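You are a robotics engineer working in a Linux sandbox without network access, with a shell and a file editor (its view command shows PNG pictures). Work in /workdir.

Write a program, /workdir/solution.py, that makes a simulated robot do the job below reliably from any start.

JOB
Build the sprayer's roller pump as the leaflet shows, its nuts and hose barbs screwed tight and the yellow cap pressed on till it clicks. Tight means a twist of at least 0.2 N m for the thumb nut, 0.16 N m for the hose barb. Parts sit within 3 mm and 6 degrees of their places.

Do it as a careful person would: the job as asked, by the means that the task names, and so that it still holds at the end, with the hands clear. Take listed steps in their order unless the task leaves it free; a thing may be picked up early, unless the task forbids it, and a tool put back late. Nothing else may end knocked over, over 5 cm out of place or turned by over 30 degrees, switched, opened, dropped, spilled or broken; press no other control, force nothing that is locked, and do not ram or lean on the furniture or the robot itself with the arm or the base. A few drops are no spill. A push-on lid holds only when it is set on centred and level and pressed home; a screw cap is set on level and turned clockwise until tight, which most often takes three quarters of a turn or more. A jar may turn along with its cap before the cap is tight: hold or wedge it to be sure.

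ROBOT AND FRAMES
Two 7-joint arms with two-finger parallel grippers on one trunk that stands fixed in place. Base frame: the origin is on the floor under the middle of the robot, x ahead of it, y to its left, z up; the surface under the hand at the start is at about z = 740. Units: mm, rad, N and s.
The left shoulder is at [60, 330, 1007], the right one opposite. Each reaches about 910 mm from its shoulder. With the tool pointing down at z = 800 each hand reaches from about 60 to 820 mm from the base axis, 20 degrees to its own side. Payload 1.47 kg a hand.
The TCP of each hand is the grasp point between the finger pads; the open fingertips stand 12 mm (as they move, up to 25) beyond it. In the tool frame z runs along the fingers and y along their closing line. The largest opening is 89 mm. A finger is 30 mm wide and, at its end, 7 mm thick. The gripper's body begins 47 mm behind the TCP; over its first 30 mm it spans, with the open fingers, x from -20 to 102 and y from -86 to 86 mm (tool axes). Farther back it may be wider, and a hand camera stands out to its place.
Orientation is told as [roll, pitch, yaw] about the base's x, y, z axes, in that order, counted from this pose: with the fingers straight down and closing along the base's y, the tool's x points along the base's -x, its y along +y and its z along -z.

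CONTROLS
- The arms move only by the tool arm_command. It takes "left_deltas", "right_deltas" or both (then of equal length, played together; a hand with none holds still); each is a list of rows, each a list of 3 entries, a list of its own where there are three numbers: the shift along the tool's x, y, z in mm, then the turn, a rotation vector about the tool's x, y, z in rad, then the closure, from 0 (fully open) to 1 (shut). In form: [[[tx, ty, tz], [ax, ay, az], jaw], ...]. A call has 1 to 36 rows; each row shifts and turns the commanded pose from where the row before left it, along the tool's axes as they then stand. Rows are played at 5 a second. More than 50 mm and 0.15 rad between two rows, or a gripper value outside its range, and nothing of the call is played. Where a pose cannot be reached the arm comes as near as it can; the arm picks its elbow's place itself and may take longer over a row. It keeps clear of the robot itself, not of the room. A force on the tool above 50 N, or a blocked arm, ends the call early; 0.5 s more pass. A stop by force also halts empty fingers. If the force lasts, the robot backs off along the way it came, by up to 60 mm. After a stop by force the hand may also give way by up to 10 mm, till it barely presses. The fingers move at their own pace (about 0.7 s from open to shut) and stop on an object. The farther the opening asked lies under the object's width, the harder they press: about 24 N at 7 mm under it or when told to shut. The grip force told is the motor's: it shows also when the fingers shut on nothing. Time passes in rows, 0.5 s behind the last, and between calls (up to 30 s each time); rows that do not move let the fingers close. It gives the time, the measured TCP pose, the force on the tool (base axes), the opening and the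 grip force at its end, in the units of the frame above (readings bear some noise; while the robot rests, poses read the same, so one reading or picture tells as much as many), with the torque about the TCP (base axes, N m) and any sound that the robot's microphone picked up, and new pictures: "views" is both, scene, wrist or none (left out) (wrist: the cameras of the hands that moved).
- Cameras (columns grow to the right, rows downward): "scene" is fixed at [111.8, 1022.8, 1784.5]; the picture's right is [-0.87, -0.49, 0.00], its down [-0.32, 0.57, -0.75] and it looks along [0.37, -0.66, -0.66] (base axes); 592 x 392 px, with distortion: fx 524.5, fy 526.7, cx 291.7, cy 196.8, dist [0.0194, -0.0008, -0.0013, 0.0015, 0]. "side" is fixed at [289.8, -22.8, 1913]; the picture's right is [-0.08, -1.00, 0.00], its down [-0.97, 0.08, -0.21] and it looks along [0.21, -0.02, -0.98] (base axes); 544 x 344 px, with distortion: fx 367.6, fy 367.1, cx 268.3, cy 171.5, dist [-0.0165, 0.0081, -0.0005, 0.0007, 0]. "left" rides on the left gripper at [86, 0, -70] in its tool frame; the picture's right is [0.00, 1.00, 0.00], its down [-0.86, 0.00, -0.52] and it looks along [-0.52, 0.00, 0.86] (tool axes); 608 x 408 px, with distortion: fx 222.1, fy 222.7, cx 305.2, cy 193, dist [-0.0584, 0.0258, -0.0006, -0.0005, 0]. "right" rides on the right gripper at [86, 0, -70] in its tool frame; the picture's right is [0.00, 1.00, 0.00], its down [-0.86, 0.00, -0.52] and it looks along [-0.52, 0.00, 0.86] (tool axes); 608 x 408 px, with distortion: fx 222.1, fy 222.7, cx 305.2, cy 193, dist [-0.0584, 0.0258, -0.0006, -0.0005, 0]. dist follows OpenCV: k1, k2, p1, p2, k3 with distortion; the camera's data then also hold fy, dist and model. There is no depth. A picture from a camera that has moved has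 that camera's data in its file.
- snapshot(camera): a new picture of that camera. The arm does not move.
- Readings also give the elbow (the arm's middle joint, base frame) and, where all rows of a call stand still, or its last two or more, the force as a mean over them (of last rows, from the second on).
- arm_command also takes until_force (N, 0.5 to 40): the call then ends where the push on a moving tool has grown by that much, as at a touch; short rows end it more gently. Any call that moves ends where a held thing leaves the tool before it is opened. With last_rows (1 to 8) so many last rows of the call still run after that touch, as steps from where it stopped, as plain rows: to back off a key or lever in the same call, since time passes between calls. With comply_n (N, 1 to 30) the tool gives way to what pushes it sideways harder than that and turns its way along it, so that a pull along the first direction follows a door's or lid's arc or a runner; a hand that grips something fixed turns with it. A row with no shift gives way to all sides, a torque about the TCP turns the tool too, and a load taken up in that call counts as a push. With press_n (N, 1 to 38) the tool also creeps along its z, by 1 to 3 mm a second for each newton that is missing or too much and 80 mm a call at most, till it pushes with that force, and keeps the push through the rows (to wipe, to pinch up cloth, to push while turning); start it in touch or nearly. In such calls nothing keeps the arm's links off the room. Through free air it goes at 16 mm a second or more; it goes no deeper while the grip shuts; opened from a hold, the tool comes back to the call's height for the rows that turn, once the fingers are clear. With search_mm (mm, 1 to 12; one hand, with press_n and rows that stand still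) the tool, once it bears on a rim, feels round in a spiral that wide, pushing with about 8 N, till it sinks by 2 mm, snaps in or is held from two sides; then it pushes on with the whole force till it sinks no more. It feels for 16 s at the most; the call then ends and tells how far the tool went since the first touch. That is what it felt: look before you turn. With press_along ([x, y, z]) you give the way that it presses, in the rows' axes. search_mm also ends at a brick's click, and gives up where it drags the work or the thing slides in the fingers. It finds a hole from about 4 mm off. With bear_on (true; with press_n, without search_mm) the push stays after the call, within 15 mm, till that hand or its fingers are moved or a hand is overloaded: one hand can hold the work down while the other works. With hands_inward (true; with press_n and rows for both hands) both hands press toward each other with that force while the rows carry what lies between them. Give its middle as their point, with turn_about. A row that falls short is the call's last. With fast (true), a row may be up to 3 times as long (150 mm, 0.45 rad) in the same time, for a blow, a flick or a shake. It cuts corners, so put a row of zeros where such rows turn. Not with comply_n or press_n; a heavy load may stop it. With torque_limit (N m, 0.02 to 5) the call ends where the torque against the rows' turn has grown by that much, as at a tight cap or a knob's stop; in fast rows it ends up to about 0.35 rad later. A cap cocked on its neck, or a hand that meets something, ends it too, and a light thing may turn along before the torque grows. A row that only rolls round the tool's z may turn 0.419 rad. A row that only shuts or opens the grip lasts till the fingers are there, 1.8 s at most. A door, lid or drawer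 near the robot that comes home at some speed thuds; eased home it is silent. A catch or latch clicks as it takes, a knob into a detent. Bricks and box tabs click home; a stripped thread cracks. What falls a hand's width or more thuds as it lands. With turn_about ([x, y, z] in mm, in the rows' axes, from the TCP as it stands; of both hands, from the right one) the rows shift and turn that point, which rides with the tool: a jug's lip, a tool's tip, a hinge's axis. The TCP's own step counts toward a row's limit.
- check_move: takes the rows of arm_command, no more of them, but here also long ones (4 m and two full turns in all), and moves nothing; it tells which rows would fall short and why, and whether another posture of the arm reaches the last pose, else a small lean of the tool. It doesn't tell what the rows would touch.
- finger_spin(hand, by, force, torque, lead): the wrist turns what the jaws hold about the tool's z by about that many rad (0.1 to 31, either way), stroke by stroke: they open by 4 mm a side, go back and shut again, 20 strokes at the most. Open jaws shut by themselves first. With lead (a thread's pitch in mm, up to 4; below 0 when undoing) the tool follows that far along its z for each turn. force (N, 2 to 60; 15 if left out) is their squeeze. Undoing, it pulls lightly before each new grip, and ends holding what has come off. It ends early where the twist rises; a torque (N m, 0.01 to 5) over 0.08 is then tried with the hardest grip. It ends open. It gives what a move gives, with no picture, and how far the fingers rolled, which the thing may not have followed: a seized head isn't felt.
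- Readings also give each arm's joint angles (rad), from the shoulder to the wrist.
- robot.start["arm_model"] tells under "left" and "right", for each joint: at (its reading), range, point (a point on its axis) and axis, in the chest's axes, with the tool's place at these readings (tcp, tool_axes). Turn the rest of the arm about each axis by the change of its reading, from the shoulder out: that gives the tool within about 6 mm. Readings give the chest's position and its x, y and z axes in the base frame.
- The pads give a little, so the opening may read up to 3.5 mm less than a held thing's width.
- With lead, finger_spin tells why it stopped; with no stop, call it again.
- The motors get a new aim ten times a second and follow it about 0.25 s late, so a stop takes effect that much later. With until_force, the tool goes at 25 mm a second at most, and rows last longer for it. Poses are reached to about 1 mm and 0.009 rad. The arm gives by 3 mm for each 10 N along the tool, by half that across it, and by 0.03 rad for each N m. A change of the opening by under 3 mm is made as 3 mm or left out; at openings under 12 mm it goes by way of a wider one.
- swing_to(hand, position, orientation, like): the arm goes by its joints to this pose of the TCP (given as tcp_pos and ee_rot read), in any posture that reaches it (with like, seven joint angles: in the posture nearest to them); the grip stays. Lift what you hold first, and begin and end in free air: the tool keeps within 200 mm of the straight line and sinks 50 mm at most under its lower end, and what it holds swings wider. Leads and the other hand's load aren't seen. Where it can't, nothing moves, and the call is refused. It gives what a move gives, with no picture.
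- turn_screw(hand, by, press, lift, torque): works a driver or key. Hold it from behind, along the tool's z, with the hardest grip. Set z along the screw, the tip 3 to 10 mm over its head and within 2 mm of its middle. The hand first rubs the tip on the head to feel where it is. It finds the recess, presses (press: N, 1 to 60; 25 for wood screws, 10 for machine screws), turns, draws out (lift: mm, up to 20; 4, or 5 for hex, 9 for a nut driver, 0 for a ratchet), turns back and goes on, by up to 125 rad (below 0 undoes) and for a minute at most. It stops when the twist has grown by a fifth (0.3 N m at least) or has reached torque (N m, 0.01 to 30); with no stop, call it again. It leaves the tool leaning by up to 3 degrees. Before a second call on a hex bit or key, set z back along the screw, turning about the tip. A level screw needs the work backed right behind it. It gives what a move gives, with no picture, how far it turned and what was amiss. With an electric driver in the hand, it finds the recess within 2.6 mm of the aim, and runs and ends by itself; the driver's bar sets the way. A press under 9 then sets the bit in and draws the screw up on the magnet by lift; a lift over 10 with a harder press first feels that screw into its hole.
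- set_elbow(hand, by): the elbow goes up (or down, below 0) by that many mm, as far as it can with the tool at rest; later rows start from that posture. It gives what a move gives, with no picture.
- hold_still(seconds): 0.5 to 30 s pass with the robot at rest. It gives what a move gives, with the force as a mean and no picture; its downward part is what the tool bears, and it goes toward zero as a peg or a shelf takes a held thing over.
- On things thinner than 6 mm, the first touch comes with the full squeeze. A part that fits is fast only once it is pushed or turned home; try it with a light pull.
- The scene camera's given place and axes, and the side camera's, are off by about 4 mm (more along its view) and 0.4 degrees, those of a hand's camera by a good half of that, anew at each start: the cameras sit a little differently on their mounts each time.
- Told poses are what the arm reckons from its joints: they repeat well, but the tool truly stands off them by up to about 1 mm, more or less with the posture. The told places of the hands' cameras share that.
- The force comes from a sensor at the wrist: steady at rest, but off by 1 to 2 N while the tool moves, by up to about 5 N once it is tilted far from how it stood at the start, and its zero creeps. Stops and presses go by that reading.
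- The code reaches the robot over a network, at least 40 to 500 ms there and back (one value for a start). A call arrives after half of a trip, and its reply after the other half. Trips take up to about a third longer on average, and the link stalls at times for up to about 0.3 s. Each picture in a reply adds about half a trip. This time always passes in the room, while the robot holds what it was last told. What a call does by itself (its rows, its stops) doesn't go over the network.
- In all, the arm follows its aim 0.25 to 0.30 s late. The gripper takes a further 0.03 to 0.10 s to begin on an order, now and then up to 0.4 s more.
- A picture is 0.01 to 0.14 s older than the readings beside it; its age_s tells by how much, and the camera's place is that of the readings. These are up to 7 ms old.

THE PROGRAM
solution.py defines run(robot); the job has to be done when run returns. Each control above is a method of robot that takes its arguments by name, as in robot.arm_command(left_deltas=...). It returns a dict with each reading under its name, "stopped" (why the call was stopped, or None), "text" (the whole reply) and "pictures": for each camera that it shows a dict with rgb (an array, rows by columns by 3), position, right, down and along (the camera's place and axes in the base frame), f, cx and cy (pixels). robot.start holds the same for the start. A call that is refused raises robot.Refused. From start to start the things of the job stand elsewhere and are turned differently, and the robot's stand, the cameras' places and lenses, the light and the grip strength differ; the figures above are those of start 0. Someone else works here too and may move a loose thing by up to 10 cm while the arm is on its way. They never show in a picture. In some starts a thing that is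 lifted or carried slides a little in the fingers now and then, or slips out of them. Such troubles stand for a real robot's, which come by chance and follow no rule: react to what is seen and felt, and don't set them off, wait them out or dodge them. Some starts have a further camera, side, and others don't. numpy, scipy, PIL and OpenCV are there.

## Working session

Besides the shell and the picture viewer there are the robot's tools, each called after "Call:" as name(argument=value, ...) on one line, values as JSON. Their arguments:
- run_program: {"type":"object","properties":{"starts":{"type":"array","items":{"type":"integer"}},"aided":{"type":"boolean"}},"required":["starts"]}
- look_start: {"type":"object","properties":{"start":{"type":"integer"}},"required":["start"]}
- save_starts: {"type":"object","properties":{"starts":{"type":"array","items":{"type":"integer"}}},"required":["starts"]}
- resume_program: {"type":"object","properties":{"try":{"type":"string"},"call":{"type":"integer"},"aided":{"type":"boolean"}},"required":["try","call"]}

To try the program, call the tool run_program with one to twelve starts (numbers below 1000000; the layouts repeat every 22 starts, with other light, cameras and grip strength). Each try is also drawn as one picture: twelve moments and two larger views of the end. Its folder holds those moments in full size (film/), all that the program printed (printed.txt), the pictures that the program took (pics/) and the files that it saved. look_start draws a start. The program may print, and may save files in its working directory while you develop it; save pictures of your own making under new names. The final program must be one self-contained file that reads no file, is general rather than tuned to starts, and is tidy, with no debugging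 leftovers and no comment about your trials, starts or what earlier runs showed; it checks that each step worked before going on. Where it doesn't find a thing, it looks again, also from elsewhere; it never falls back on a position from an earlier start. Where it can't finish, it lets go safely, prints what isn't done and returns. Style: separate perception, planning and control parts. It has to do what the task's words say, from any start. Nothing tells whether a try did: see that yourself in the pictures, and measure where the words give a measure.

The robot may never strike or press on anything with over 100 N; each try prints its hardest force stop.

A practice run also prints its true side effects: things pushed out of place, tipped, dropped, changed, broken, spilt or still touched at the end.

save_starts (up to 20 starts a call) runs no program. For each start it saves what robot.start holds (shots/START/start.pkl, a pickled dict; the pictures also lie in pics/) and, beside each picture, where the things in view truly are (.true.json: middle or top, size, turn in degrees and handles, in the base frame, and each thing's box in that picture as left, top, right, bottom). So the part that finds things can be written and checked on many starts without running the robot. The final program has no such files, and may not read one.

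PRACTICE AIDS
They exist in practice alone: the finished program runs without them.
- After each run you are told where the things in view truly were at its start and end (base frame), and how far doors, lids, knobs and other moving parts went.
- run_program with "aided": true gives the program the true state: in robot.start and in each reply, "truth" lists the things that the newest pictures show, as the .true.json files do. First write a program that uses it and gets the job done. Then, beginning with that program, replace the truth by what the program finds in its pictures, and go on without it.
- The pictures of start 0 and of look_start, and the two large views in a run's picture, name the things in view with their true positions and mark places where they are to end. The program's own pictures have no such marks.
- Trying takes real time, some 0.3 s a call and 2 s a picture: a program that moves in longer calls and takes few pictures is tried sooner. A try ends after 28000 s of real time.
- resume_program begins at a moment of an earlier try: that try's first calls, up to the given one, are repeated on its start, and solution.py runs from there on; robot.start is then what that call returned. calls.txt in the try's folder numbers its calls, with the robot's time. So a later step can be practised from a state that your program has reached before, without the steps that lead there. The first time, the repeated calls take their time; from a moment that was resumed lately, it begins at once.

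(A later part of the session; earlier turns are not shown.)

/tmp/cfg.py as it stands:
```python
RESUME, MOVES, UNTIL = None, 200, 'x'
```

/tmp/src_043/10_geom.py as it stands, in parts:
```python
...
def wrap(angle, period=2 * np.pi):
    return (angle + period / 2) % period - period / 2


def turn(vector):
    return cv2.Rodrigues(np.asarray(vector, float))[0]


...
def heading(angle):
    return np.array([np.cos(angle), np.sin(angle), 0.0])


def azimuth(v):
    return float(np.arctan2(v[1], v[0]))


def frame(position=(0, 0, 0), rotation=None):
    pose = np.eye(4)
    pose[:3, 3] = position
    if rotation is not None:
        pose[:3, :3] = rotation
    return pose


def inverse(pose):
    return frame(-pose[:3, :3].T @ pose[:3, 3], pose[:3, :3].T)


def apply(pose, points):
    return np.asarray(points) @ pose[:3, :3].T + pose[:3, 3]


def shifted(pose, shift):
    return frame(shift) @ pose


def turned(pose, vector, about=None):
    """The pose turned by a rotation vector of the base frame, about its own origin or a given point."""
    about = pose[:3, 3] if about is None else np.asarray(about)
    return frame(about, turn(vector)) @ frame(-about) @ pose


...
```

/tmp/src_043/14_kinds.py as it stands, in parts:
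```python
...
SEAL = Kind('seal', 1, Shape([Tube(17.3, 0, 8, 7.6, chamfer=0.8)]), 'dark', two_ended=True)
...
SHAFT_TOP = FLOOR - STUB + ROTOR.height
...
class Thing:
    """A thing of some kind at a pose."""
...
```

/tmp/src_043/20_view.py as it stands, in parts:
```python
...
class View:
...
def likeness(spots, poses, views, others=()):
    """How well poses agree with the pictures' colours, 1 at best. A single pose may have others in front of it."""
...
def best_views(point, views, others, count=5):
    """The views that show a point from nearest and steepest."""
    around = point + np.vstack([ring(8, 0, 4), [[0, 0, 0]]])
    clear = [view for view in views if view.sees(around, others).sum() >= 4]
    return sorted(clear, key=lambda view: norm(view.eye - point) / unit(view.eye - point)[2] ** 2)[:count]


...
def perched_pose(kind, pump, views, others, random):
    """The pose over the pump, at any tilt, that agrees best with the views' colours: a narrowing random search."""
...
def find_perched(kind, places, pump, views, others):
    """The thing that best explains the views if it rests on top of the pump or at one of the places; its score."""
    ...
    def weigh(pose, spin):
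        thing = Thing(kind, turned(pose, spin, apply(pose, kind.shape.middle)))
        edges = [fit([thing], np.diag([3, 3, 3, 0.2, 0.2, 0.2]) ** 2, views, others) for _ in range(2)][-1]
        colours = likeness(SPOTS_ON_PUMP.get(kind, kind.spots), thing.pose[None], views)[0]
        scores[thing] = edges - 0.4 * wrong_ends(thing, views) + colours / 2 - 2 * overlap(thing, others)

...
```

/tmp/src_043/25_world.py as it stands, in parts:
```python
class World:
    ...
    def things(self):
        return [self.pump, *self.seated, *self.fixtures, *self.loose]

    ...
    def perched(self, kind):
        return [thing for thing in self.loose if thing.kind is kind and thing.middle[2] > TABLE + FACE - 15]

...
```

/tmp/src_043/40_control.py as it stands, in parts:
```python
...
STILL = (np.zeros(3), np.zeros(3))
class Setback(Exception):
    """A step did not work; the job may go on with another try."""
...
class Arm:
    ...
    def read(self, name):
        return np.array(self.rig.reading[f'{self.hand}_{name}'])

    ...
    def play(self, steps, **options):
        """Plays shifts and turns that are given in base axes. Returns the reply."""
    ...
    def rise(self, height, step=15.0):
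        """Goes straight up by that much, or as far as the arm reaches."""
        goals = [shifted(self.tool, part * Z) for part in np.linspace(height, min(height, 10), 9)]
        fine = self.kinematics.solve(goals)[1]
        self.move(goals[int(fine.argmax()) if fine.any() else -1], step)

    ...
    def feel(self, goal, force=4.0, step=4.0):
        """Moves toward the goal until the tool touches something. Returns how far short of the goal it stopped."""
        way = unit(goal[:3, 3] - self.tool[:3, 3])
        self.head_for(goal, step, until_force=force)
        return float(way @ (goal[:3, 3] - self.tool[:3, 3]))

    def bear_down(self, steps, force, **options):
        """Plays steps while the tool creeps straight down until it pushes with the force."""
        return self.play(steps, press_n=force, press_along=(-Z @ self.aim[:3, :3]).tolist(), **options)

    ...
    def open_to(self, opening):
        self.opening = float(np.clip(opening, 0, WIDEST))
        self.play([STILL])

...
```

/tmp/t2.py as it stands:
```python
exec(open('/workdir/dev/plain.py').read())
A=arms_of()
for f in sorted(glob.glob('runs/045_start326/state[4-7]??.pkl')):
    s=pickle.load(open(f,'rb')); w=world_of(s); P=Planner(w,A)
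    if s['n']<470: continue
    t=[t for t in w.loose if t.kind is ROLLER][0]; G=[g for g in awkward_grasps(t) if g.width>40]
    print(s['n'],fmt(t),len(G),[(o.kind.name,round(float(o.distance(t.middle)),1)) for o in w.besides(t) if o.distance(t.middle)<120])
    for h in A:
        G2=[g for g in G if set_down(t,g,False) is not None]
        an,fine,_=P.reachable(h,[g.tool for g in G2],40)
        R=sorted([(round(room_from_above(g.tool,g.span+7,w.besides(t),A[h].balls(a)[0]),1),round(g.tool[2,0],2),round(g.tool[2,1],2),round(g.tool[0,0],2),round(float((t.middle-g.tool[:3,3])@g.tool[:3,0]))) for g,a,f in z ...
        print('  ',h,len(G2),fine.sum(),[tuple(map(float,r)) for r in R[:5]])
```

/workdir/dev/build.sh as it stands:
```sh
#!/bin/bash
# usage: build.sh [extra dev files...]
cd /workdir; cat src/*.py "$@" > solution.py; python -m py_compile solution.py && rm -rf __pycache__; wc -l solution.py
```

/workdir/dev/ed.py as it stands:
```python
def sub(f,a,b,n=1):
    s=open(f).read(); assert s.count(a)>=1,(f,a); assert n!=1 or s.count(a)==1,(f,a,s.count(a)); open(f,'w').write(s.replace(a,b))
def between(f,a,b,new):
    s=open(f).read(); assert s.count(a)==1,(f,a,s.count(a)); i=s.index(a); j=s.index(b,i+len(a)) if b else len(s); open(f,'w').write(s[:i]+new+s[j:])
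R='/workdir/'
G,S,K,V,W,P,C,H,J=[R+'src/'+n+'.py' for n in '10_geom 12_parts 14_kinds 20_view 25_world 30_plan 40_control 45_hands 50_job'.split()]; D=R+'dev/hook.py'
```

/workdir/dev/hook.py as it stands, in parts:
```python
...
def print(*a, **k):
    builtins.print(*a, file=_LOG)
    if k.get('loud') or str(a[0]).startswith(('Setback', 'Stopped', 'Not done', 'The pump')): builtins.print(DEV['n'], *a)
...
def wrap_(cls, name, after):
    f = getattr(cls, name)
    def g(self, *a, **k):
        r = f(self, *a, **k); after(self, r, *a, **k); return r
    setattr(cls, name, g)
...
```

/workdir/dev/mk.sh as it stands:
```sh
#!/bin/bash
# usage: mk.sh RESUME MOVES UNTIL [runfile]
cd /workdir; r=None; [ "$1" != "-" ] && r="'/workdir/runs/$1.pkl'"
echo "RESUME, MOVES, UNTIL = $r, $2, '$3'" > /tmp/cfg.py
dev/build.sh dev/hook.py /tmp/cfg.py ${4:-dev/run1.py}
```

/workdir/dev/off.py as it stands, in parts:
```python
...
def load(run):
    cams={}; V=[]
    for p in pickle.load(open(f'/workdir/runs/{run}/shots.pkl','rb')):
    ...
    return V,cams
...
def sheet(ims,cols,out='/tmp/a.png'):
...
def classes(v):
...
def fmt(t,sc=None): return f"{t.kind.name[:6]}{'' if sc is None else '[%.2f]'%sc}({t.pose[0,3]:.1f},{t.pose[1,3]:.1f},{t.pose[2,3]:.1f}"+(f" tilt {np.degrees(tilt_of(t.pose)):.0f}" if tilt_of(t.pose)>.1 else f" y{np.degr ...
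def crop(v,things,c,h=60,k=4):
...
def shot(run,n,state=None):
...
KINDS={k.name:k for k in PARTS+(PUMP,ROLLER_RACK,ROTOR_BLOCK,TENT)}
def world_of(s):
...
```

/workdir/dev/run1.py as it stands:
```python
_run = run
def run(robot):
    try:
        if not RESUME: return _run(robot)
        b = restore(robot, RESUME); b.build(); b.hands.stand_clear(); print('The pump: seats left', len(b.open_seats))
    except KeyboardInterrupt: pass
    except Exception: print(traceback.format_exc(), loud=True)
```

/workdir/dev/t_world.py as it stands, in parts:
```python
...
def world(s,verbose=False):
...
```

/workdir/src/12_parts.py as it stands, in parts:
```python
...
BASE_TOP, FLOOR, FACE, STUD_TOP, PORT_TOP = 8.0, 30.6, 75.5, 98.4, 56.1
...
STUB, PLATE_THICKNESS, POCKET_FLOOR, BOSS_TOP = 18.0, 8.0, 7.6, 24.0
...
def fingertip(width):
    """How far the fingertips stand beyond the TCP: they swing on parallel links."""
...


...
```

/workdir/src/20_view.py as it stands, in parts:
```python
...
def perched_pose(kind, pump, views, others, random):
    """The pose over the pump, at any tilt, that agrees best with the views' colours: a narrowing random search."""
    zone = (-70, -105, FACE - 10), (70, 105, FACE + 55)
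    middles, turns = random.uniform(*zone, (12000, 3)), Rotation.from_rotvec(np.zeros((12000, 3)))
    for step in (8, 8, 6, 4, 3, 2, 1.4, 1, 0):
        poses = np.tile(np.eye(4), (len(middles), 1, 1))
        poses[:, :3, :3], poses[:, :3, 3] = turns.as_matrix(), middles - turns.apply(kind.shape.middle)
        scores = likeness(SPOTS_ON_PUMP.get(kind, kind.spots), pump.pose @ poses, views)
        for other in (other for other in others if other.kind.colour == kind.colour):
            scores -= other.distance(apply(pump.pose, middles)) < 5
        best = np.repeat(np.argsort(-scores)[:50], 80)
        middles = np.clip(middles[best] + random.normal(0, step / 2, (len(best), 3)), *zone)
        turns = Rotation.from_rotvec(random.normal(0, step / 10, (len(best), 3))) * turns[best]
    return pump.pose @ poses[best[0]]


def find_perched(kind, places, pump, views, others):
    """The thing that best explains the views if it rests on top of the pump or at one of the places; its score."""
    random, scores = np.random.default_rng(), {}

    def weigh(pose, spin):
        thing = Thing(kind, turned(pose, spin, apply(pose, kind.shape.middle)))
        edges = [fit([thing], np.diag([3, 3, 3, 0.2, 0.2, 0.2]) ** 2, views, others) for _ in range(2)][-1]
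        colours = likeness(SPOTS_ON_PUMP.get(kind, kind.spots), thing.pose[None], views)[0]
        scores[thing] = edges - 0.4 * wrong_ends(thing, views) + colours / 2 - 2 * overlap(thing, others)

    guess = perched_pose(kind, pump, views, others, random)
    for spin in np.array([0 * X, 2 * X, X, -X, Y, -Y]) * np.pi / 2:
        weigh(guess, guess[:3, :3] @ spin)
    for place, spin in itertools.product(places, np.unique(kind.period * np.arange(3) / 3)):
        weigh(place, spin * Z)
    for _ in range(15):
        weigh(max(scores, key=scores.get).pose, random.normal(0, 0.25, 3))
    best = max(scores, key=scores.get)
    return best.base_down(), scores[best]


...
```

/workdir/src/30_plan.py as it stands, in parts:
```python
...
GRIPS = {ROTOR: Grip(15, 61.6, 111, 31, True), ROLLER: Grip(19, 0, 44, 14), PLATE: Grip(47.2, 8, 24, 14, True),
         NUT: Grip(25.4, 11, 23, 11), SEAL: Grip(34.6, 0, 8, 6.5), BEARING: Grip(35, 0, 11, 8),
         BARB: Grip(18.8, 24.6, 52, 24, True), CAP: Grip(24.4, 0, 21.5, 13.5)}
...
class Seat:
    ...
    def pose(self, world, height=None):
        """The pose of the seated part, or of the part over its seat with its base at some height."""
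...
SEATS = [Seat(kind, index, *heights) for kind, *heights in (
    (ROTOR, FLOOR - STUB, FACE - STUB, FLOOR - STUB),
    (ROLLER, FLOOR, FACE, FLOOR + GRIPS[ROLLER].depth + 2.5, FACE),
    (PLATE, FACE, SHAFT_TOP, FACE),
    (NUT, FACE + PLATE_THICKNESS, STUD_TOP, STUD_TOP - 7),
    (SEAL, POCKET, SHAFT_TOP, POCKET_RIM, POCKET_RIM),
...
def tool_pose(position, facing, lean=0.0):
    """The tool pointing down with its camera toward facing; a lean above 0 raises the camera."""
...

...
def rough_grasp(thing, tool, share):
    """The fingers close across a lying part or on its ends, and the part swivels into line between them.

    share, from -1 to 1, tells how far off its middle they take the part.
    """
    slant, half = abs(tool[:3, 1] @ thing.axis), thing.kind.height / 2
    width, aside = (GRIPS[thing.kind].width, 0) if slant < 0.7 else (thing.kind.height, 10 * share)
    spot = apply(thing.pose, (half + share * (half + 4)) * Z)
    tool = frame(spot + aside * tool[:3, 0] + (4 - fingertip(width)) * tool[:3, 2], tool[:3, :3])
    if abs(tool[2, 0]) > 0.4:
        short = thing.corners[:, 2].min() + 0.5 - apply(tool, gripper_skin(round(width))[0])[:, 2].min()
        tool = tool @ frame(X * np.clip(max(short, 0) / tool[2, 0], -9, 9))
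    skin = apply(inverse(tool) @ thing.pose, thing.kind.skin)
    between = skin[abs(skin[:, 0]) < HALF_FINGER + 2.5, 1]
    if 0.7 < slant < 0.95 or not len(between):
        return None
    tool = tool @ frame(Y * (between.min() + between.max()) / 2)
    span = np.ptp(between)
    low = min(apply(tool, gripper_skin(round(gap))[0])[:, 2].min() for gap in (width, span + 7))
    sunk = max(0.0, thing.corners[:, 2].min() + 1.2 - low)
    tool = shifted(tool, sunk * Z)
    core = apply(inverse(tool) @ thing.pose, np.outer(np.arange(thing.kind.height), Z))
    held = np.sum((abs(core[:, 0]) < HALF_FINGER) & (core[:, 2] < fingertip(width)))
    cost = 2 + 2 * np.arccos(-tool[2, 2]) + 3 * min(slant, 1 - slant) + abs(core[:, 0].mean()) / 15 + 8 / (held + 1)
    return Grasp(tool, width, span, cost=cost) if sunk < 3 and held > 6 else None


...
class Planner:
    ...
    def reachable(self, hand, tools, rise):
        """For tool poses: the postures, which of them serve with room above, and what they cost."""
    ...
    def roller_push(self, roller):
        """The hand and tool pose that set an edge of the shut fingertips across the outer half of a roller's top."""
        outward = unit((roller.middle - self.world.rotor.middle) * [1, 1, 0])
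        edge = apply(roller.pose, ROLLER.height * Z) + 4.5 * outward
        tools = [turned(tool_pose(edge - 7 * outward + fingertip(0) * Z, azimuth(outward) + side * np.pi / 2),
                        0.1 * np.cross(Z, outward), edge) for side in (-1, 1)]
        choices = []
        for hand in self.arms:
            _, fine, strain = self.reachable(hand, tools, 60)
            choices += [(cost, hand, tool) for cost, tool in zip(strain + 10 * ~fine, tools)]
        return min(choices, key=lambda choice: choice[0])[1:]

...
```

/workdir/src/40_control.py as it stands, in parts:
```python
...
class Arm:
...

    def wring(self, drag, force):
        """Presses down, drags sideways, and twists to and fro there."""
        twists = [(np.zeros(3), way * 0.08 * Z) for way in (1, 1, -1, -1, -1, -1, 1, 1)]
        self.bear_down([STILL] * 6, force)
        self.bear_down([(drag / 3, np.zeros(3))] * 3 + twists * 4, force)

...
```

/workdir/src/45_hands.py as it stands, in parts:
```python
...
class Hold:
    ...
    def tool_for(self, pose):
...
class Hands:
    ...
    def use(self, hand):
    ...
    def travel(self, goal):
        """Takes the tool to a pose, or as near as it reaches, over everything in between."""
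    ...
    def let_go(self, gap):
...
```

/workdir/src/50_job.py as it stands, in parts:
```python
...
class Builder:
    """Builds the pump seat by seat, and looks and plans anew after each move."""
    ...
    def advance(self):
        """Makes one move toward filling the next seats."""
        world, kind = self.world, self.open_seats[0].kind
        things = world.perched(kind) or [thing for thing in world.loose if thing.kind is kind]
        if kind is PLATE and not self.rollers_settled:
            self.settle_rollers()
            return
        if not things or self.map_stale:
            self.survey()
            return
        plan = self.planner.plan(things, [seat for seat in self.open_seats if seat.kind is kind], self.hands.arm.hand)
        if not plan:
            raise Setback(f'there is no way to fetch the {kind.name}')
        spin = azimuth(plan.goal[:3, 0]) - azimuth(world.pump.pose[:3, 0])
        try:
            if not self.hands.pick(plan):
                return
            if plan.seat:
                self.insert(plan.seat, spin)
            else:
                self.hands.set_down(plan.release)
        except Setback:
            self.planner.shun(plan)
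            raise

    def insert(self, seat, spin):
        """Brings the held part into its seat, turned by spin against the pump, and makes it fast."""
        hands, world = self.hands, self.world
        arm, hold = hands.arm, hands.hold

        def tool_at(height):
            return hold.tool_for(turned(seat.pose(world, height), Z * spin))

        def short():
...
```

```bash
cd /workdir; python - <<'E'
exec(open('/workdir/dev/ed.py').read())
between(P,"    width, aside = (GRIPS[thing.kind].width, 0)","    if abs(tool[2, 0]) > 0.4:",'''    width, aside, slack = (GRIPS[thing.kind].width, 0, 0) if slant < 0.7 else (thing.kind.height, 10 * share, 3.5)
    spot = apply(thing.pose, (half + share * (half + 4)) * Z) + aside * np.cross(thing.axis, Z)
    tool = frame(spot + (4 - fingertip(width)) * tool[:3, 2], tool[:3, :3])
''')
sub(P,"(core[:, 2] < fingertip(width)))","(core[:, 2] < fingertip(width) + slack))")
sub(P,"abs(core[:, 0].mean()) / 15 + 8 / (held + 1)","abs(core[:, 0].mean()) / 15 + 8 / (held + 1)")
sub(P,"cost=cost) if sunk < 3","cost=cost + abs(aside) / 10) if sunk < 3")
E
sed -n '/^def rough_grasp/,/^def awkward/p' src/30_plan.py; python /tmp/t2.py | cut -c1-150; python dev/against.py 4 28 170 232
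```

```text
def rough_grasp(thing, tool, share):
    """The fingers close across a lying part or on its ends, and the part swivels into line between them.

    share, from -1 to 1, tells how far off its middle they take the part.
    """
    slant, half = abs(tool[:3, 1] @ thing.axis), thing.kind.height / 2
    width, aside, slack = (GRIPS[thing.kind].width, 0, 0) if slant < 0.7 else (thing.kind.height, 10 * share, 3.5)
    spot = apply(thing.pose, (half + share * (half + 4)) * Z) + aside * np.cross(thing.axis, Z)
    tool = frame(spot + (4 - fingertip(width)) * tool[:3, 2], tool[:3, :3])
    if abs(tool[2, 0]) > 0.4:
        short = thing.corners[:, 2].min() + 0.5 - apply(tool, gripper_skin(round(width))[0])[:, 2].min()
        tool = tool @ frame(X * np.clip(max(short, 0) / tool[2, 0], -9, 9))
    skin = apply(inverse(tool) @ thing.pose, thing.kind.skin)
    between = skin[abs(skin[:, 0]) < HALF_FINGER + 2.5, 1]
    if 0.7 < slant < 0.95 or not len(between):
        return None
    tool = tool @ frame(Y * (between.min() + between.max()) / 2)
    span = np.ptp(between)
    low = min(apply(tool, gripper_skin(round(gap))[0])[:, 2].min() for gap in (width, span + 7))
    sunk = max(0.0, thing.corners[:, 2].min() + 1.2 - low)
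    tool = shifted(tool, sunk * Z)
    core = apply(inverse(tool) @ thing.pose, np.outer(np.arange(thing.kind.height), Z))
    held = np.sum((abs(core[:, 0]) < HALF_FINGER) & (core[:, 2] < fingertip(width) + slack))
    cost = 2 + 2 * np.arccos(-tool[2, 2]) + 3 * min(slant, 1 - slant) + abs(core[:, 0].mean()) / 15 + 8 / (held + 1)
    return Grasp(tool, width, span, cost=cost + abs(aside) / 10) if sunk < 3 and held > 6 else None


def awkward_grasps(thing):
473 roller(788.5,-26.9,749.6 tilt 91) 197 [('pump body', 109.2), ('leaflet', 10.4), ('hose barb', 95.7)]
   left 197 46 [(4.5, 0.52, 0.0, 0.85, 4.0), (2.9, 0.52, 0.0, 0.83, 9.0), (0.4, 0.52, 0.0, 0.85, 0.0), (-3.8, 0.52, 0.0, 0.85, -4.0), (-5.5, 0.72, 0.0
   right 197 66 [(4.5, 0.52, 0.0, 0.85, 4.0), (2.9, 0.52, 0.0, 0.83, 9.0), (2.7, 0.52, -0.28, 0.82, -6.0), (0.4, 0.52, 0.0, 0.85, 0.0), (-1.2, 0.52, -
474 roller(788.5,-26.9,749.6 tilt 91) 197 [('pump body', 109.2), ('leaflet', 10.4), ('hose barb', 95.7)]
   left 197 46 [(4.5, 0.52, 0.0, 0.85, 4.0), (2.9, 0.52, 0.0, 0.83, 9.0), (0.4, 0.52, 0.0, 0.85, 0.0), (-3.8, 0.52, 0.0, 0.85, -4.0), (-5.5, 0.72, 0.0
   right 197 66 [(4.5, 0.52, 0.0, 0.85, 4.0), (2.9, 0.52, 0.0, 0.83, 9.0), (2.7, 0.52, -0.28, 0.82, -6.0), (0.4, 0.52, 0.0, 0.85, 0.0), (-1.2, 0.52, -
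518 roller(788.4,-27.0,749.5 tilt 91) 188 [('pump body', 109.0), ('leaflet', 10.6), ('hose barb', 95.6)]
   left 188 46 [(4.4, 0.52, 0.0, 0.85, 4.0), (3.5, 0.52, 0.0, 0.83, 9.0), (0.4, 0.52, 0.0, 0.85, 0.0), (-4.0, 0.52, 0.0, 0.85, -5.0), (-5.8, 0.72, 0.0
   right 188 69 [(4.4, 0.52, 0.0, 0.85, 4.0), (3.5, 0.52, 0.0, 0.83, 9.0), (0.4, 0.52, 0.0, 0.85, 0.0), (-0.5, 0.52, -0.28, 0.81, -9.0), (-3.6, 0.52, 
560 roller(788.2,-27.2,749.9 tilt 91) 188 [('pump body', 108.8), ('leaflet', 10.5), ('hose barb', 95.6)]
   left 188 46 [(4.6, 0.52, 0.0, 0.85, 4.0), (2.8, 0.52, 0.0, 0.83, 9.0), (0.2, 0.52, 0.0, 0.85, 0.0), (-4.2, 0.52, 0.0, 0.85, -5.0), (-5.9, 0.72, 0.0
   right 188 69 [(4.6, 0.52, 0.0, 0.85, 4.0), (2.8, 0.52, 0.0, 0.83, 9.0), (0.2, 0.52, 0.0, 0.85, 0.0), (-1.2, 0.52, -0.28, 0.81, -9.0), (-4.2, 0.52, 
603 roller(788.5,-26.5,750.2 tilt 91) 188 [('pump body', 108.8), ('leaflet', 10.6), ('hose barb', 95.0)]
   left 188 46 [(4.6, 0.52, 0.0, 0.85, 4.0), (3.3, 0.52, 0.0, 0.83, 9.0), (0.6, 0.52, 0.0, 0.85, 0.0), (-3.8, 0.52, 0.0, 0.85, -5.0), (-6.3, 0.72, 0.0
   right 188 67 [(4.6, 0.52, 0.0, 0.85, 4.0), (3.3, 0.52, 0.0, 0.83, 9.0), (0.6, 0.52, 0.0, 0.85, 0.0), (-0.7, 0.52, -0.28, 0.81, -9.0), (-3.8, 0.52, 
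645 roller(788.8,-27.1,749.4 tilt 90) 188 [('pump body', 109.4), ('leaflet', 10.2), ('hose barb', 95.9)]
   left 188 46 [(4.4, 0.52, 0.0, 0.85, 4.0), (3.2, 0.52, 0.0, 0.83, 9.0), (-0.1, 0.52, 0.0, 0.85, -1.0), (-4.5, 0.52, 0.0, 0.85, -5.0), (-5.4, 0.72, 0
   right 188 67 [(4.4, 0.52, 0.0, 0.85, 4.0), (3.2, 0.52, 0.0, 0.83, 9.0), (-0.1, 0.52, 0.0, 0.85, -1.0), (-0.7, 0.52, -0.28, 0.81, -9.0), (-3.9, 0.52
687 roller(788.6,-27.3,750.0 tilt 91) 195 [('pump body', 109.1), ('leaflet', 10.2), ('hose barb', 95.9)]
   left 195 46 [(4.3, 0.52, 0.0, 0.85, 4.0), (2.6, 0.52, 0.0, 0.83, 9.0), (0.0, 0.52, 0.0, 0.85, 0.0), (-4.3, 0.52, 0.0, 0.85, -4.0), (-5.6, 0.72, 0.0
   right 195 69 [(4.3, 0.52, 0.0, 0.85, 4.0), (2.6, 0.52, 0.0, 0.83, 9.0), (0.0, 0.52, 0.0, 0.85, 0.0), (-1.5, 0.52, -0.28, 0.81, -9.0), (-4.3, 0.52, 
729 roller(788.4,-27.3,750.0 tilt 91) 188 [('pump body', 109.1), ('leaflet', 10.3), ('hose barb', 95.7)]
   left 188 46 [(4.3, 0.52, 0.0, 0.85, 4.0), (2.5, 0.52, 0.0, 0.83, 9.0), (-0.1, 0.52, 0.0, 0.85, 0.0), (-4.5, 0.52, 0.0, 0.85, -5.0), (-5.5, 0.72, 0.
   right 188 65 [(4.3, 0.52, 0.0, 0.85, 4.0), (2.5, 0.52, 0.0, 0.83, 9.0), (-0.1, 0.52, 0.0, 0.85, 0.0), (-1.6, 0.52, -0.28, 0.81, -9.0), (-4.5, 0.52,
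771 roller(788.1,-26.8,749.8 tilt 91) 188 [('pump body', 108.9), ('leaflet', 10.8), ('hose barb', 95.3)]
   left 188 46 [(4.6, 0.52, 0.0, 0.85, 4.0), (3.4, 0.52, 0.0, 0.83, 9.0), (0.8, 0.52, 0.0, 0.85, 0.0), (-3.6, 0.52, 0.0, 0.85, -5.0), (-5.8, 0.72, 0.0
   right 188 65 [(4.6, 0.52, 0.0, 0.85, 4.0), (3.4, 0.52, 0.0, 0.83, 9.0), (0.8, 0.52, 0.0, 0.85, 0.0), (-0.6, 0.52, -0.28, 0.82, -9.0), (-3.6, 0.52, 
roller90       {'leaflet': '1/1'}
thumb nut66    {'block': '1/1', 'leaflet': '1/2'}
ok 3 4 max cpu 7
failed 28
(28, 'thumb nut66', 'leaflet', False, False, 1, array([838., 106., 752.]), np.float64(0.02))
```

```bash
cd /workdir; dev/mk.sh 045_start326/state473 6 "end plate"; sed -n '471,475p' runs/045_start326/calls.txt; grep -c REFUSED runs/045_start*/log.txt; grep -n "== state 47" -A2 runs/045_start326/log.txt | cut -c1-150
```

```text
2405 solution.py
471 874.4 s arm_command
472 875.5 s arm_command
473 877.1 s arm_command
474 882.0 s arm_command
475 885.1 s swing_to
runs/045_start308/log.txt:2
runs/045_start311/log.txt:0
runs/045_start313/log.txt:1
runs/045_start317/log.txt:0
runs/045_start322/log.txt:0
runs/045_start326/log.txt:0
476:== state 473 next roller 11
477-Setback: there is no way to fetch the roller.
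478-474 r arm_c 8  t882 [ 665.  -276.2  881.1] F [-0.8  0.7  0.8] w 37.2 g 0.1 tw 0.00  cpu2.5
479:== state 474 next roller 11
480-475 r swing   t885 [379.6 -99.8 959.9] F [-0.5  0.5  0.9] w 37.2 g 0.0 tw 0.01  
481-476 r arm_c 1  t887 [ 380.6 -100.1  960.3] F [-0.6  0.7  0.9] w 88.9 g 0.1 tw 0.00  
```

Call:
resume_program(try="045_start326", call=473, aided=true)

```text
start 326: the program ran to its end; ended at 978 s after 56 calls; force stops 0; side effects: none; picture: runs/046_start326/film.png
truly, at the start (base frame, mm): slotted rotor middle [662.0, 297.0, 795.0], turned 116.0 degrees; pump roller middle [718.0, -18.0, 762.0], turned 6.0 degrees; pump roller middle [446.0, 12.0, 762.0], turned -148.0 degrees; pump roller middle [489.0, -32.0, 762.0], turned 91.0 degrees; pump roller middle [412.0, -136.0, 762.0], turned 147.0 degrees; pump roller middle [466.0, -106.0, 762.0], turned -129.0 degrees; pump roller middle [759.0, -199.0, 762.0], turned 107.0 degrees; pump roller middle [669.0, -452.0, 762.0], turned 118.0 degrees; pump roller middle [459.0, -194.0, 762.0], turned 45.0 degrees; end plate middle [409.0, 454.0, 752.0], turned -79.0 degrees; shaft seal middle [482.0, 75.0, 744.0], turned 82.0 degrees; pump bearing middle [423.0, 189.0, 745.0], turned 14.0 degrees; thumb nut middle [732.0, 124.0, 751.0], turned -137.0 degrees; thumb nut middle [743.0, -98.0, 751.0], turned -163.0 degrees; thumb nut middle [415.0, -51.0, 751.0], turned 93.0 degrees; thumb nut middle [377.0, -217.0, 751.0], turned -139.0 degrees
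truly, at the end (base frame, mm): slotted rotor middle [600.0, 0.0, 808.0], turned 90.0 degrees; pump roller middle [577.0, -24.0, 792.0], turned -102.0 degrees; pump roller middle [624.0, -24.0, 792.0], turned 33.0 degrees; pump roller middle [633.0, -1.0, 792.0], turned 100.0 degrees; pump roller middle [601.0, -34.0, 792.0], turned 101.0 degrees; pump roller middle [624.0, 23.0, 792.0], turned -48.0 degrees; pump roller middle [568.0, -1.0, 792.0], turned 179.0 degrees; pump roller middle [577.0, 24.0, 792.0], turned 102.0 degrees; pump roller middle [601.0, 33.0, 792.0], turned 40.0 degrees; end plate middle [409.0, 454.0, 752.0], turned -79.0 degrees; shaft seal middle [482.0, 75.0, 744.0], turned 82.0 degrees; pump bearing middle [423.0, 189.0, 745.0], turned 14.0 degrees; thumb nut middle [732.0, 124.0, 751.0], turned -137.0 degrees; thumb nut middle [671.0, -274.0, 751.0], turned 166.0 degrees; thumb nut middle [415.0, -51.0, 751.0], turned 93.0 degrees; thumb nut middle [377.0, -217.0, 751.0], turned -139.0 degrees
```

```bash
cd /workdir; ls runs | tail -3; grep -E "plan|Setback|state|TRUE|radii" runs/046_start326/log.txt | cut -c1-200; sed -n '3,16p' runs/046_start326/log.txt | cut -c1-170; cp -r src /tmp/src_046; awk 'length>120' src/*.py
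```

```text
045_start322
045_start326
046_start326
== state 473 next roller 11
   # plan left roller(788.5,-26.9,749.6 tilt 91) lean 32 face -2 open 58/44 cost 11.8 -> [661.4  201.25 769.34]
== state 490 next roller 11
   # plan left roller(688.9,203.8,749.5 tilt 89) lean -25 face 148 open 33/19 cost 7.0 -> [670.68 235.56 778.84]
== state 506 next roller 11
   # plan left roller(670.0,215.0,740.0) lean 0 face -15 open 33/19 cost 1.5 -> 7
   # TRUE NEW 525 pump roller [624.0, -24.0, 792.0] 0
== state 529 next end plate 10
474 r arm_c 2  t881 [ 664.8 -275.9  832.3] F [-1.   0.3  0.7] w 37.2 g 0.1 tw 0.01  cpu3.2
475 r swing   t884 [ 329.4 -479.7 1020. ] F [-0.4  0.4  0.6] w 37.2 g 0.1 tw 0.01  
476 l swing   t887 [ 662.1  355.7 1009.8] F [-0.2  0.1 -0.3] w 0.0 g 20.7 tw -0.02  
477 l swing   t890 [771.6 -48.1 833.8] F [-0.5  0.2 -0.7] w 0.0 g 20.5 tw -0.02  
478 l arm_c 2  t891 [771.9 -48.3 828.8] F [-0.3  0.1  0. ] w 0.0 g 21.3 tw -0.02  
479 l arm_c 1  t892 [771.8 -48.3 828.7] F [-0.2 -0.1 -0.2] w 58.1 g 0.0 tw -0.02  
   # A 480 roller(788.4,-26.6,749.7 tilt 91) 0.81 moved [-0.43  0.33  0.09] err [-0.74 -0.55  0.33] tilt 90 yaw 177.0
481 l arm_c 3  t894 [770.9 -47.6 793. ] F [-0.2  0.  -0.4] w 58.1 g 0.1 tw -0.02  
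482 l arm_c 6 {'until_force': 4.0} t896 [770.7 -47.6 769.1] F [-0.4 -0.1 -0.3] w 58.1 g 0.0 tw -0.01  
483 l arm_c 1  t897 [770.6 -47.5 769.2] F [-0.4 -0.1 -0.4] w 44.0 g 20.9 tw -0.01  
484 l arm_c 5  t899 [770.7 -47.6 799.1] F [-0.2 -0.2 -0.6] w 44.0 g 20.4 tw -0.01  
485 l arm_c 3  t900 [770.9 -48.1 834.4] F [-0.1  0.1 -0.8] w 44.0 g 20.3 tw -0.02  
486 l swing   t902 [661.5 201.7 835.1] F [ 0.1 -0.4 -0.8] w 44.0 g 20.7 tw -0.03  
487 l arm_c 2  t903 [661.4 200.8 824.5] F [ 0.  -0.5 -0.8] w 44.0 g 19.7 tw -0.03  
```

```bash
cd /workdir; for s in 308 313 317 322; do echo "== $s"; sed -n '/DROPPED the \(seal\|bearing\)/,$p' runs/045_start$s/log.txt | grep -E "perched|== state|plan|Setback|# top" | cut -c1-160 | head -14; done
```

```text
== 308
Setback: DROPPED the bearing.
== state 987 next bearing 4
   # perched bearing(619.5,31.2,843.6 tilt 18) 1.28 err [-0.19  0.25  0.82] tilt 163 yaw 7.0
== state 1030 next bearing 4
Setback: there is no way to fetch the bearing.
== state 1030 next bearing 4
   # perched bearing(616.3,31.1,854.4 tilt 20) 0.81 err [-3.56 -0.21 11.58] tilt 163 yaw 7.0
== state 1072 next bearing 4
Setback: there is no way to fetch the bearing.
== state 1072 next bearing 4
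   # perched bearing(619.4,31.2,843.5 tilt 17) 1.28 err [-0.25  0.23  0.74] tilt 163 yaw 7.0
== state 1116 next bearing 4
Setback: there is no way to fetch the bearing.
== state 1116 next bearing 4
== 313
Setback: DROPPED the seal.
== state 1013 next seal 5
   # perched seal(599.3,135.8,832.5 tilt 29) 1.26 err [ 0.01 -0.3   1.  ] tilt 30 yaw -175.0
== state 1056 next seal 5
Setback: there is no way to fetch the seal.
== state 1056 next seal 5
   # perched seal(599.3,135.8,832.3 tilt 30) 1.27 err [ 0.02 -0.21  0.81] tilt 30 yaw -175.0
== state 1098 next seal 5
Setback: there is no way to fetch the seal.
== state 1098 next seal 5
   # perched seal(599.3,135.9,832.3 tilt 29) 1.27 err [-0.03 -0.15  0.81] tilt 30 yaw -175.0
== state 1140 next seal 5
Setback: there is no way to fetch the seal.
== state 1140 next seal 5
== 317
Setback: DROPPED the seal.
== state 871 next seal 5
   # perched seal(617.6,59.0,836.0 tilt 45) 1.20 err [-0.12  0.36  0.86] tilt 134 yaw 62.0
== state 915 next seal 5
Setback: there is no way to fetch the seal.
== state 915 next seal 5
   # perched seal(617.8,59.2,835.9 tilt 45) 1.17 err [0.01 0.49 0.73] tilt 134 yaw 62.0
== state 957 next seal 5
Setback: there is no way to fetch the seal.
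== state 957 next seal 5
   # perched seal(617.5,59.2,836.2 tilt 45) 1.14 err [-0.27  0.51  1.01] tilt 134 yaw 62.0
== state 998 next seal 5
Setback: there is no way to fetch the seal.
== state 998 next seal 5
== 322
Setback: DROPPED the seal.
== state 1007 next seal 5
   # perched seal(600.5,99.4,833.3) 0.75 err [-42.6    7.77  10.29] tilt 180 yaw -147.0
   # top seal(599.9,99.7,822.9) 0.43 err [-43.1    7.72  -0.07] tilt 180 yaw -147.0
== state 1051 next seal 5
   # perched seal(642.9,92.0,823.4) 1.20 err [-0.16  0.06  0.43] tilt 180 yaw -147.0
== state 1093 next seal 5
Setback: there is no way to fetch the seal.
== state 1093 next seal 5
   # perched seal(600.6,99.1,833.3 tilt 7) 0.73 err [-42.49   6.62  10.28] tilt 180 yaw -147.0
   # top seal(599.9,99.7,822.9) 0.42 err [-43.1    7.72  -0.07] tilt 180 yaw -147.0
== state 1135 next seal 5
   # perched seal(600.5,99.4,833.0) 0.73 err [-42.61   7.74   9.99] tilt 180 yaw -147.0
   # top seal(599.9,99.7,822.9) 0.45 err [-43.1    7.72  -0.07] tilt 180 yaw -147.0
```

```bash
cd /workdir; python - <<'E'
exec(open('/workdir/dev/ed.py').read())
sub(P,'''        choices = []
        for hand in self.arms:
            _, fine, strain = self.reachable(hand, tools, 60)
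''','''        return self.easiest(tools)

    def rake(self, thing):
        """The hand and tool pose over a part that lies among the studs, and the drag that takes it out between two."""
        pump = self.world.pump.pose
        bearing = azimuth(thing.middle - pump[:3, 3])
        gate = frame(pump[:3, 3], turn(Z * (bearing - wrap(bearing - azimuth(pump[:3, 0]), np.pi / 2))))
        out, aside, _ = apply(inverse(gate), thing.middle)
        over = apply(gate, [max(out, 36), np.clip(aside, -10, 10), SHAFT_TOP + fingertip(0)])
        tools = [tool_pose(over, azimuth(gate[:3, 1]) + flip) for flip in (0, np.pi)]
        return *self.easiest(tools), gate[:3, :3] @ [max(61 - out, 5), -aside, 0]

    def easiest(self, tools):
        """The hand and the one of the tool poses that need the least strain."""
        choices = []
        for hand in self.arms:
            _, fine, strain = self.reachable(hand, tools, 60)
''')
sub(C,'''    def wring(self, drag, force):''','''    def rake(self, drag, force):
        """Presses down and drags slowly sideways."""
        self.bear_down([STILL] * 6 + [(drag / 24, np.zeros(3))] * 24 + [STILL] * 3, force)

    def wring(self, drag, force):''')
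sub(J,'''        if not plan:
            raise Setback(f'there is no way to fetch the {kind.name}')
''','''        if not plan and world.perched(kind):
            self.rake_out(things[0])
            return
        if not plan:
            raise Setback(f'there is no way to fetch the {kind.name}')
''')
sub(J,'''    def insert(self, seat, spin):''','''    def rake_out(self, thing):
        """Drags a part that has fallen among the studs to the pump's edge, where the fingers have room for it."""
        hand, tool, drag = self.planner.rake(thing)
        arm = self.hands.use(hand)
        self.hands.travel(shifted(tool, 30 * Z))
        arm.open_to(0)
        arm.feel(shifted(tool, (FACE - SHAFT_TOP) * Z), 3)
        arm.rake(drag, 5)
        arm.rise(60)
        self.map_stale = True

    def insert(self, seat, spin):''')
sub(V,'''    guess = perched_pose(kind, pump, views, others, random)
    for spin in np.array([0 * X, 2 * X, X, -X, Y, -Y]) * np.pi / 2:
        weigh(guess, guess[:3, :3] @ spin)
''','''    first = perched_pose(kind, pump, views, others, random)
    second = perched_pose(kind, pump, views, [*others, Thing(kind, first)], random)
    for guess, spin in itertools.product((first, second), np.array([0 * X, 2 * X, X, -X, Y, -Y]) * np.pi / 2):
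        weigh(guess, guess[:3, :3] @ spin)
''')
E
awk 'length>120' src/*.py; cat > /tmp/t5.py <<'E'
exec(open('/workdir/dev/plain.py').read())
def job(a):
    run,n,k=a; k=KINDS[k]; s=pickle.load(open(f'runs/{run}/state{n}.pkl','rb')); w=world_of(s); w.loose=[t for t in w.loose if t.kind is not k]
    ns=[m for m in sorted(int(x.split('shot')[-1][:-4]) for x in glob.glob(f'runs/{run}/shot*.pkl')) if m<=n][-20:]
    V=[shot(run,m) for m in ns]; close=best_views(apply(w.pump.pose,(SHAFT_TOP+5)*Z),V,[],8)
    seats=[SEATS[i] for i in s['seats'] if SEATS[i].kind is k]; places=[q.pose(w,h) for q in seats for h in (q.release,q.entry)]
    t0=time.process_time(); out=[fmt(*find_perched(k,places,w.pump,close,w.things)) for _ in range(2)]
    return run,n,out,round((time.process_time()-t0)/2)
from multiprocessing import Pool
cv2.setNumThreads(1)
with Pool(2) as p:
    for r in p.imap(job,[('045_start322',n,'seal') for n in (1051,1093,1135)]+[('045_start308',n,'bearing') for n in (1030,1072)]+[('045_start322',1051,'bearing'),('045_start322',1051,'cap'),('045_start308',1030,'cap')]): print(r)
E
python /tmp/t5.py
```

```text
('045_start322', 1051, ['seal[0.75](600.5,99.4,833.3 tilt 6)', 'seal[0.75](600.5,99.4,833.4 tilt 6)'], 18)
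('045_start322', 1093, ['seal[0.73](600.4,99.3,833.5 tilt 6)', 'seal[1.19](642.9,92.0,823.5)'], 18)
('045_start322', 1135, ['seal[0.72](600.6,99.1,833.3 tilt 7)', 'seal[0.72](600.6,99.0,833.1 tilt 6)'], 18)
('045_start308', 1030, ['bearin[1.28](619.5,31.3,843.6 tilt 18)', 'bearin[1.27](619.5,31.3,843.6 tilt 18)'], 17)
('045_start308', 1072, ['bearin[0.82](616.4,30.9,854.4 tilt 19)', 'bearin[0.81](616.2,31.1,854.4 tilt 19)'], 18)
('045_start322', 1051, ['bearin[0.33](558.2,210.9,813.3 tilt 39)', 'bearin[0.28](564.0,205.9,817.4 tilt 39)'], 13)
('045_start322', 1051, ['cap[0.51](562.0,134.0,835.9 tilt 61)', 'cap[0.50](635.9,65.2,836.1 tilt 65)'], 18)
('045_start308', 1030, ['cap[0.16](550.9,-31.9,846.3 tilt 66)', 'cap[0.46](565.8,39.8,836.6 tilt 61)'], 17)
```

```bash
cd /workdir; cat > /tmp/t6.py <<'E'
exec(open('/workdir/dev/plain.py').read())
run,n,k='045_start322',1135,SEAL
s=pickle.load(open(f'runs/{run}/state{n}.pkl','rb')); w=world_of(s)
ns=[m for m in sorted(int(x.split('shot')[-1][:-4]) for x in glob.glob(f'runs/{run}/shot*.pkl')) if m<=n][-20:]
V=[shot(run,m) for m in ns]; close=best_views(apply(w.pump.pose,(SHAFT_TOP+5)*Z),V,[],8)
true=frame([642.9,92,823.4]); print('true',likeness(k.spots,true[None],close))
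rng=np.random.default_rng()
for _ in range(5):
    t0=time.process_time(); g=perched_pose(k,w.pump,close,w.things,rng); print(fmt(Thing(k,g)),likeness(k.spots,g[None],close),time.process_time()-t0)
ims=[crop(v,[Thing(k,true),Thing(k,g)],w.pump.middle+40*Z,75,2) for v in close[:4]]
for v in close[:4]: v.rgb=classes(v)
sheet(ims+[crop(v,[],w.pump.middle+40*Z,75,2) for v in close[:4]],4)
E
python /tmp/t6.py
```

```text
true [0.63]
seal(645.7,92.4,830.3 tilt 38) [0.83] 2.1821727409999996
seal(645.2,93.1,829.8 tilt 36) [0.84] 2.0327038820000003
seal(645.1,93.2,831.0 tilt 41) [0.83] 1.8780884000000002
seal(646.1,94.3,830.4 tilt 42) [0.83] 1.8277658580000011
seal(645.6,92.2,829.9 tilt 45) [0.83] 1.9722663869999995
```

View /tmp/a.png

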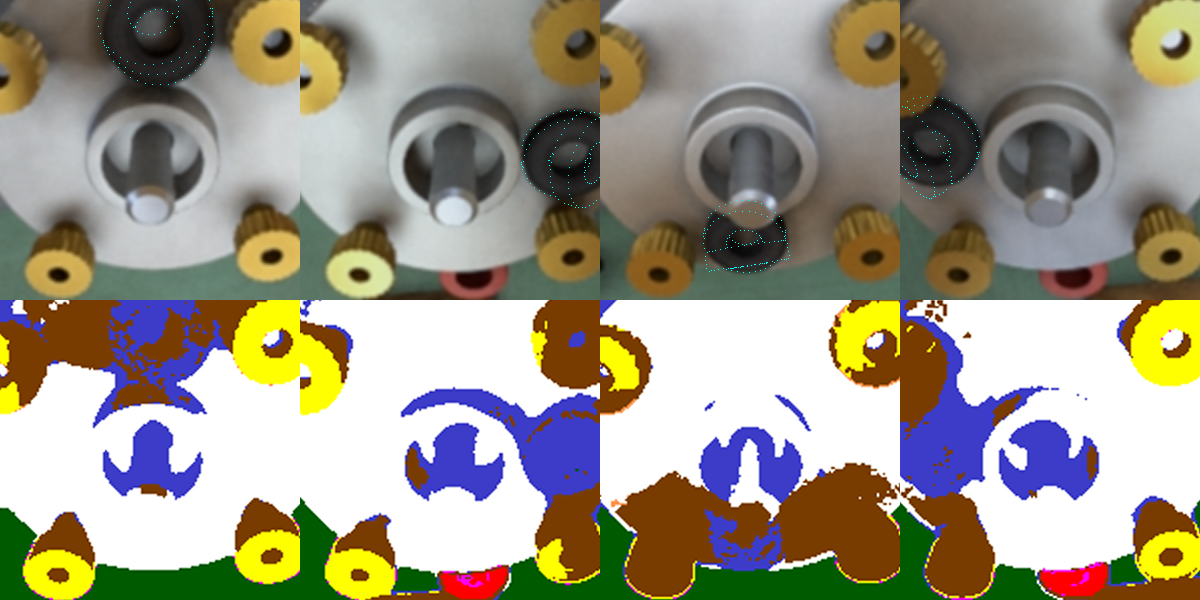

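```bash
cd /workdir; python - <<'E'
exec(open('/workdir/dev/ed.py').read())
between(V,"    first = perched_pose(kind","    for _ in range(15):",'''    guess = perched_pose(kind, pump, views, others, random)
    for spin in np.array([0 * X, 2 * X, X, -X, Y, -Y]) * np.pi / 2:
        weigh(guess, guess[:3, :3] @ spin)
    level = [frame([*apply(guess, kind.shape.middle)[:2], pump.pose[2, 3] + FACE + z]) for z in (0, PLATE_THICKNESS)]
    for place, spin in itertools.product(places + level, np.unique(kind.period * np.arange(3) / 3)):
        weigh(place, spin * Z)
''')
sub(V,'''pump.pose @ poses, views)
''','''pump.pose @ poses, views)
        scores -= kind.two_ended & (poses[:, 2, 2] < 0)
''')
E
awk 'length>120' src/*.py; python /tmp/t5.py; dev/mk.sh 045_start313/state1056 7 "bearing"; grep -c . runs/045_start313/calls.txt; grep -n REFUSED runs/045_start3{08,13}/log.txt | cut -c1-60; grep -B3 "== state 1056" runs/045_start313/log.txt | cut -c1-100 | head -5; sed -n '1054,1057p' runs/045_start313/calls.txt
```

```text
('045_start322', 1051, ['seal[1.21](643.0,92.1,823.4)', 'seal[1.20](643.0,92.1,823.4)'], 13)
('045_start322', 1093, ['seal[1.19](642.9,92.0,823.4)', 'seal[1.19](642.9,92.0,823.4)'], 14)
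('045_start322', 1135, ['seal[1.16](643.1,92.1,823.3)', 'seal[1.16](643.1,92.1,823.3)'], 11)
('045_start308', 1030, ['bearin[1.27](619.5,31.3,843.6 tilt 18)', 'bearin[1.27](619.5,31.3,843.6 tilt 18)'], 14)
('045_start308', 1072, ['bearin[1.22](619.6,31.5,843.6 tilt 17)', 'bearin[1.23](619.6,31.5,843.7 tilt 17)'], 12)
('045_start322', 1051, ['bearin[0.23](600.6,99.3,828.2)', 'bearin[0.23](600.6,99.3,828.3)'], 9)
('045_start322', 1051, ['cap[0.52](642.0,64.6,812.6 tilt 12)', 'cap[0.42](560.5,139.4,812.1)'], 12)
('045_start308', 1030, ['cap[0.56](560.3,39.0,811.8)', 'cap[0.55](560.3,39.1,811.8)'], 11)
2439 solution.py
1349
runs/045_start308/log.txt:466:466 REFUSED swing_to was refus
runs/045_start308/log.txt:894:880 REFUSED swing_to was refus
runs/045_start313/log.txt:206:251 REFUSED swing_to was refus
1055 r swing   t1861 [600.3 101.1 899.6] F [-0.4 -0.1 -0.2] w 88.8 g 0.1 tw 0.00  
   # map ['pump body(600.2,100.8,739.9 y-0.2)', 'rotor(600.9,101.0,752.6 y-1.0)', 'roller(577.0,124.
   # perched seal(599.3,135.8,832.5 tilt 29) 1.26 err [ 0.01 -0.3   1.  ] tilt 30 yaw -175.0
== state 1056 next seal 5
Setback: there is no way to fetch the seal.
1054 1860.6 s swing_to
1055 1860.7 s snapshot
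1056 1894.4 s swing_to
1057 1894.5 s snapshot
```

```bash
cd /workdir; cat > dev/x12.py <<'E'
SAB = dict(todo=['seal'] * 3 + ['bearing'] * 3, rng=np.random.default_rng())
_insert = Builder.insert
def dropping_insert(b, seat, spin):
    H, w, rng, kind = b.hands, b.world, SAB['rng'], seat.kind
    if kind.name in SAB['todo']:
        SAB['todo'].remove(kind.name)
        off = rng.uniform(18, 45) * heading(rng.uniform(0, 6.28)); pose = seat.pose(w, SHAFT_TOP + rng.uniform(12, 30))
        H.travel(H.hold.tool_for(shifted(turned(pose, Z * spin), off))); H.let_go(8); H.arm.play([STILL] * 3)
        raise Setback(f'DROPPED the {kind.name}')
    _insert(b, seat, spin)
Builder.insert = dropping_insert
wrap_(Planner, 'rake', lambda P, r, t: print('Setback? no: rake', r[0], fmt(t), r[2], loud=True))
E
dev/mk.sh 045_start313/state1056 60 "hose barb" "dev/run1.py dev/x12.py"
```

```text
2451 solution.py
```

Call:
resume_program(try="045_start313", call=1055, aided=true)

```text
start 313: the program ran to its end; ended at 3936 s after 1003 calls; force stops 0; side effects: none; picture: runs/047_start313/film.png
truly, at the start (base frame, mm): slotted rotor middle [653.0, 356.0, 792.0], turned 26.0 degrees; pump roller middle [728.0, -15.0, 762.0], turned 168.0 degrees; pump roller middle [644.0, -215.0, 762.0], turned -131.0 degrees; pump roller middle [444.0, 87.0, 762.0], turned 51.0 degrees; pump roller middle [424.0, -153.0, 762.0], turned -25.0 degrees; pump roller middle [482.0, -248.0, 762.0], turned 4.0 degrees; pump roller middle [663.0, -61.0, 762.0], turned -106.0 degrees; pump roller middle [711.0, 157.0, 762.0], turned 21.0 degrees; pump roller middle [647.0, -131.0, 762.0], turned 47.0 degrees; end plate middle [615.0, 554.0, 752.0], turned 59.0 degrees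; shaft seal middle [367.0, 237.0, 744.0], turned 64.0 degrees; pump bearing middle [733.0, 299.0, 745.0], turned -23.0 degrees; thumb nut middle [314.0, -26.0, 751.0], turned -34.0 degrees; thumb nut middle [413.0, -7.0, 751.0], turned -82.0 degrees; thumb nut middle [823.0, -225.0, 751.0], turned -18.0 degrees; thumb nut middle [767.0, -303.0, 751.0], turned 163.0 degrees
truly, at the end (base frame, mm): slotted rotor middle [600.0, 100.0, 808.0], turned -44.0 degrees; pump roller middle [623.0, 123.0, 792.0], turned -127.0 degrees; pump roller middle [601.0, 68.0, 792.0], turned -78.0 degrees; pump roller middle [578.0, 77.0, 792.0], turned -54.0 degrees; pump roller middle [577.0, 123.0, 792.0], turned -84.0 degrees; pump roller middle [568.0, 100.0, 792.0], turned 55.0 degrees; pump roller middle [634.0, 100.0, 792.0], turned -96.0 degrees; pump roller middle [600.0, 134.0, 792.0], turned 35.0 degrees; pump roller middle [624.0, 77.0, 792.0], turned 6.0 degrees; end plate middle [600.0, 99.0, 827.0], turned -90.0 degrees; shaft seal middle [600.0, 100.0, 827.0], turned -145.0 degrees; pump bearing middle [1039.0, 667.0, 757.0], turned 64.0 degrees; thumb nut middle [721.0, 125.0, 753.0], turned -97.0 degrees; thumb nut middle [559.0, 141.0, 834.0], turned -91.0 degrees; thumb nut middle [641.0, 59.0, 834.0], turned -8.0 degrees; thumb nut middle [559.0, 59.0, 834.0], turned -172.0 degrees
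1098 Setback? no: rake left seal(582.8,139.1,835.8 tilt 44) [14.78 22.48  0.  ]
1189 Setback: DROPPED the seal.
1259 Setback: DROPPED the seal.
1316 Setback: DROPPED the seal.
1359 Setback? no: rake left seal(601.7,150.3,823.7) [-1.37 11.63  0.  ]
1459 Setback: DROPPED the bearing.
1530 Setback: DROPPED the bearing.
2059 The pump: seats left 4
```

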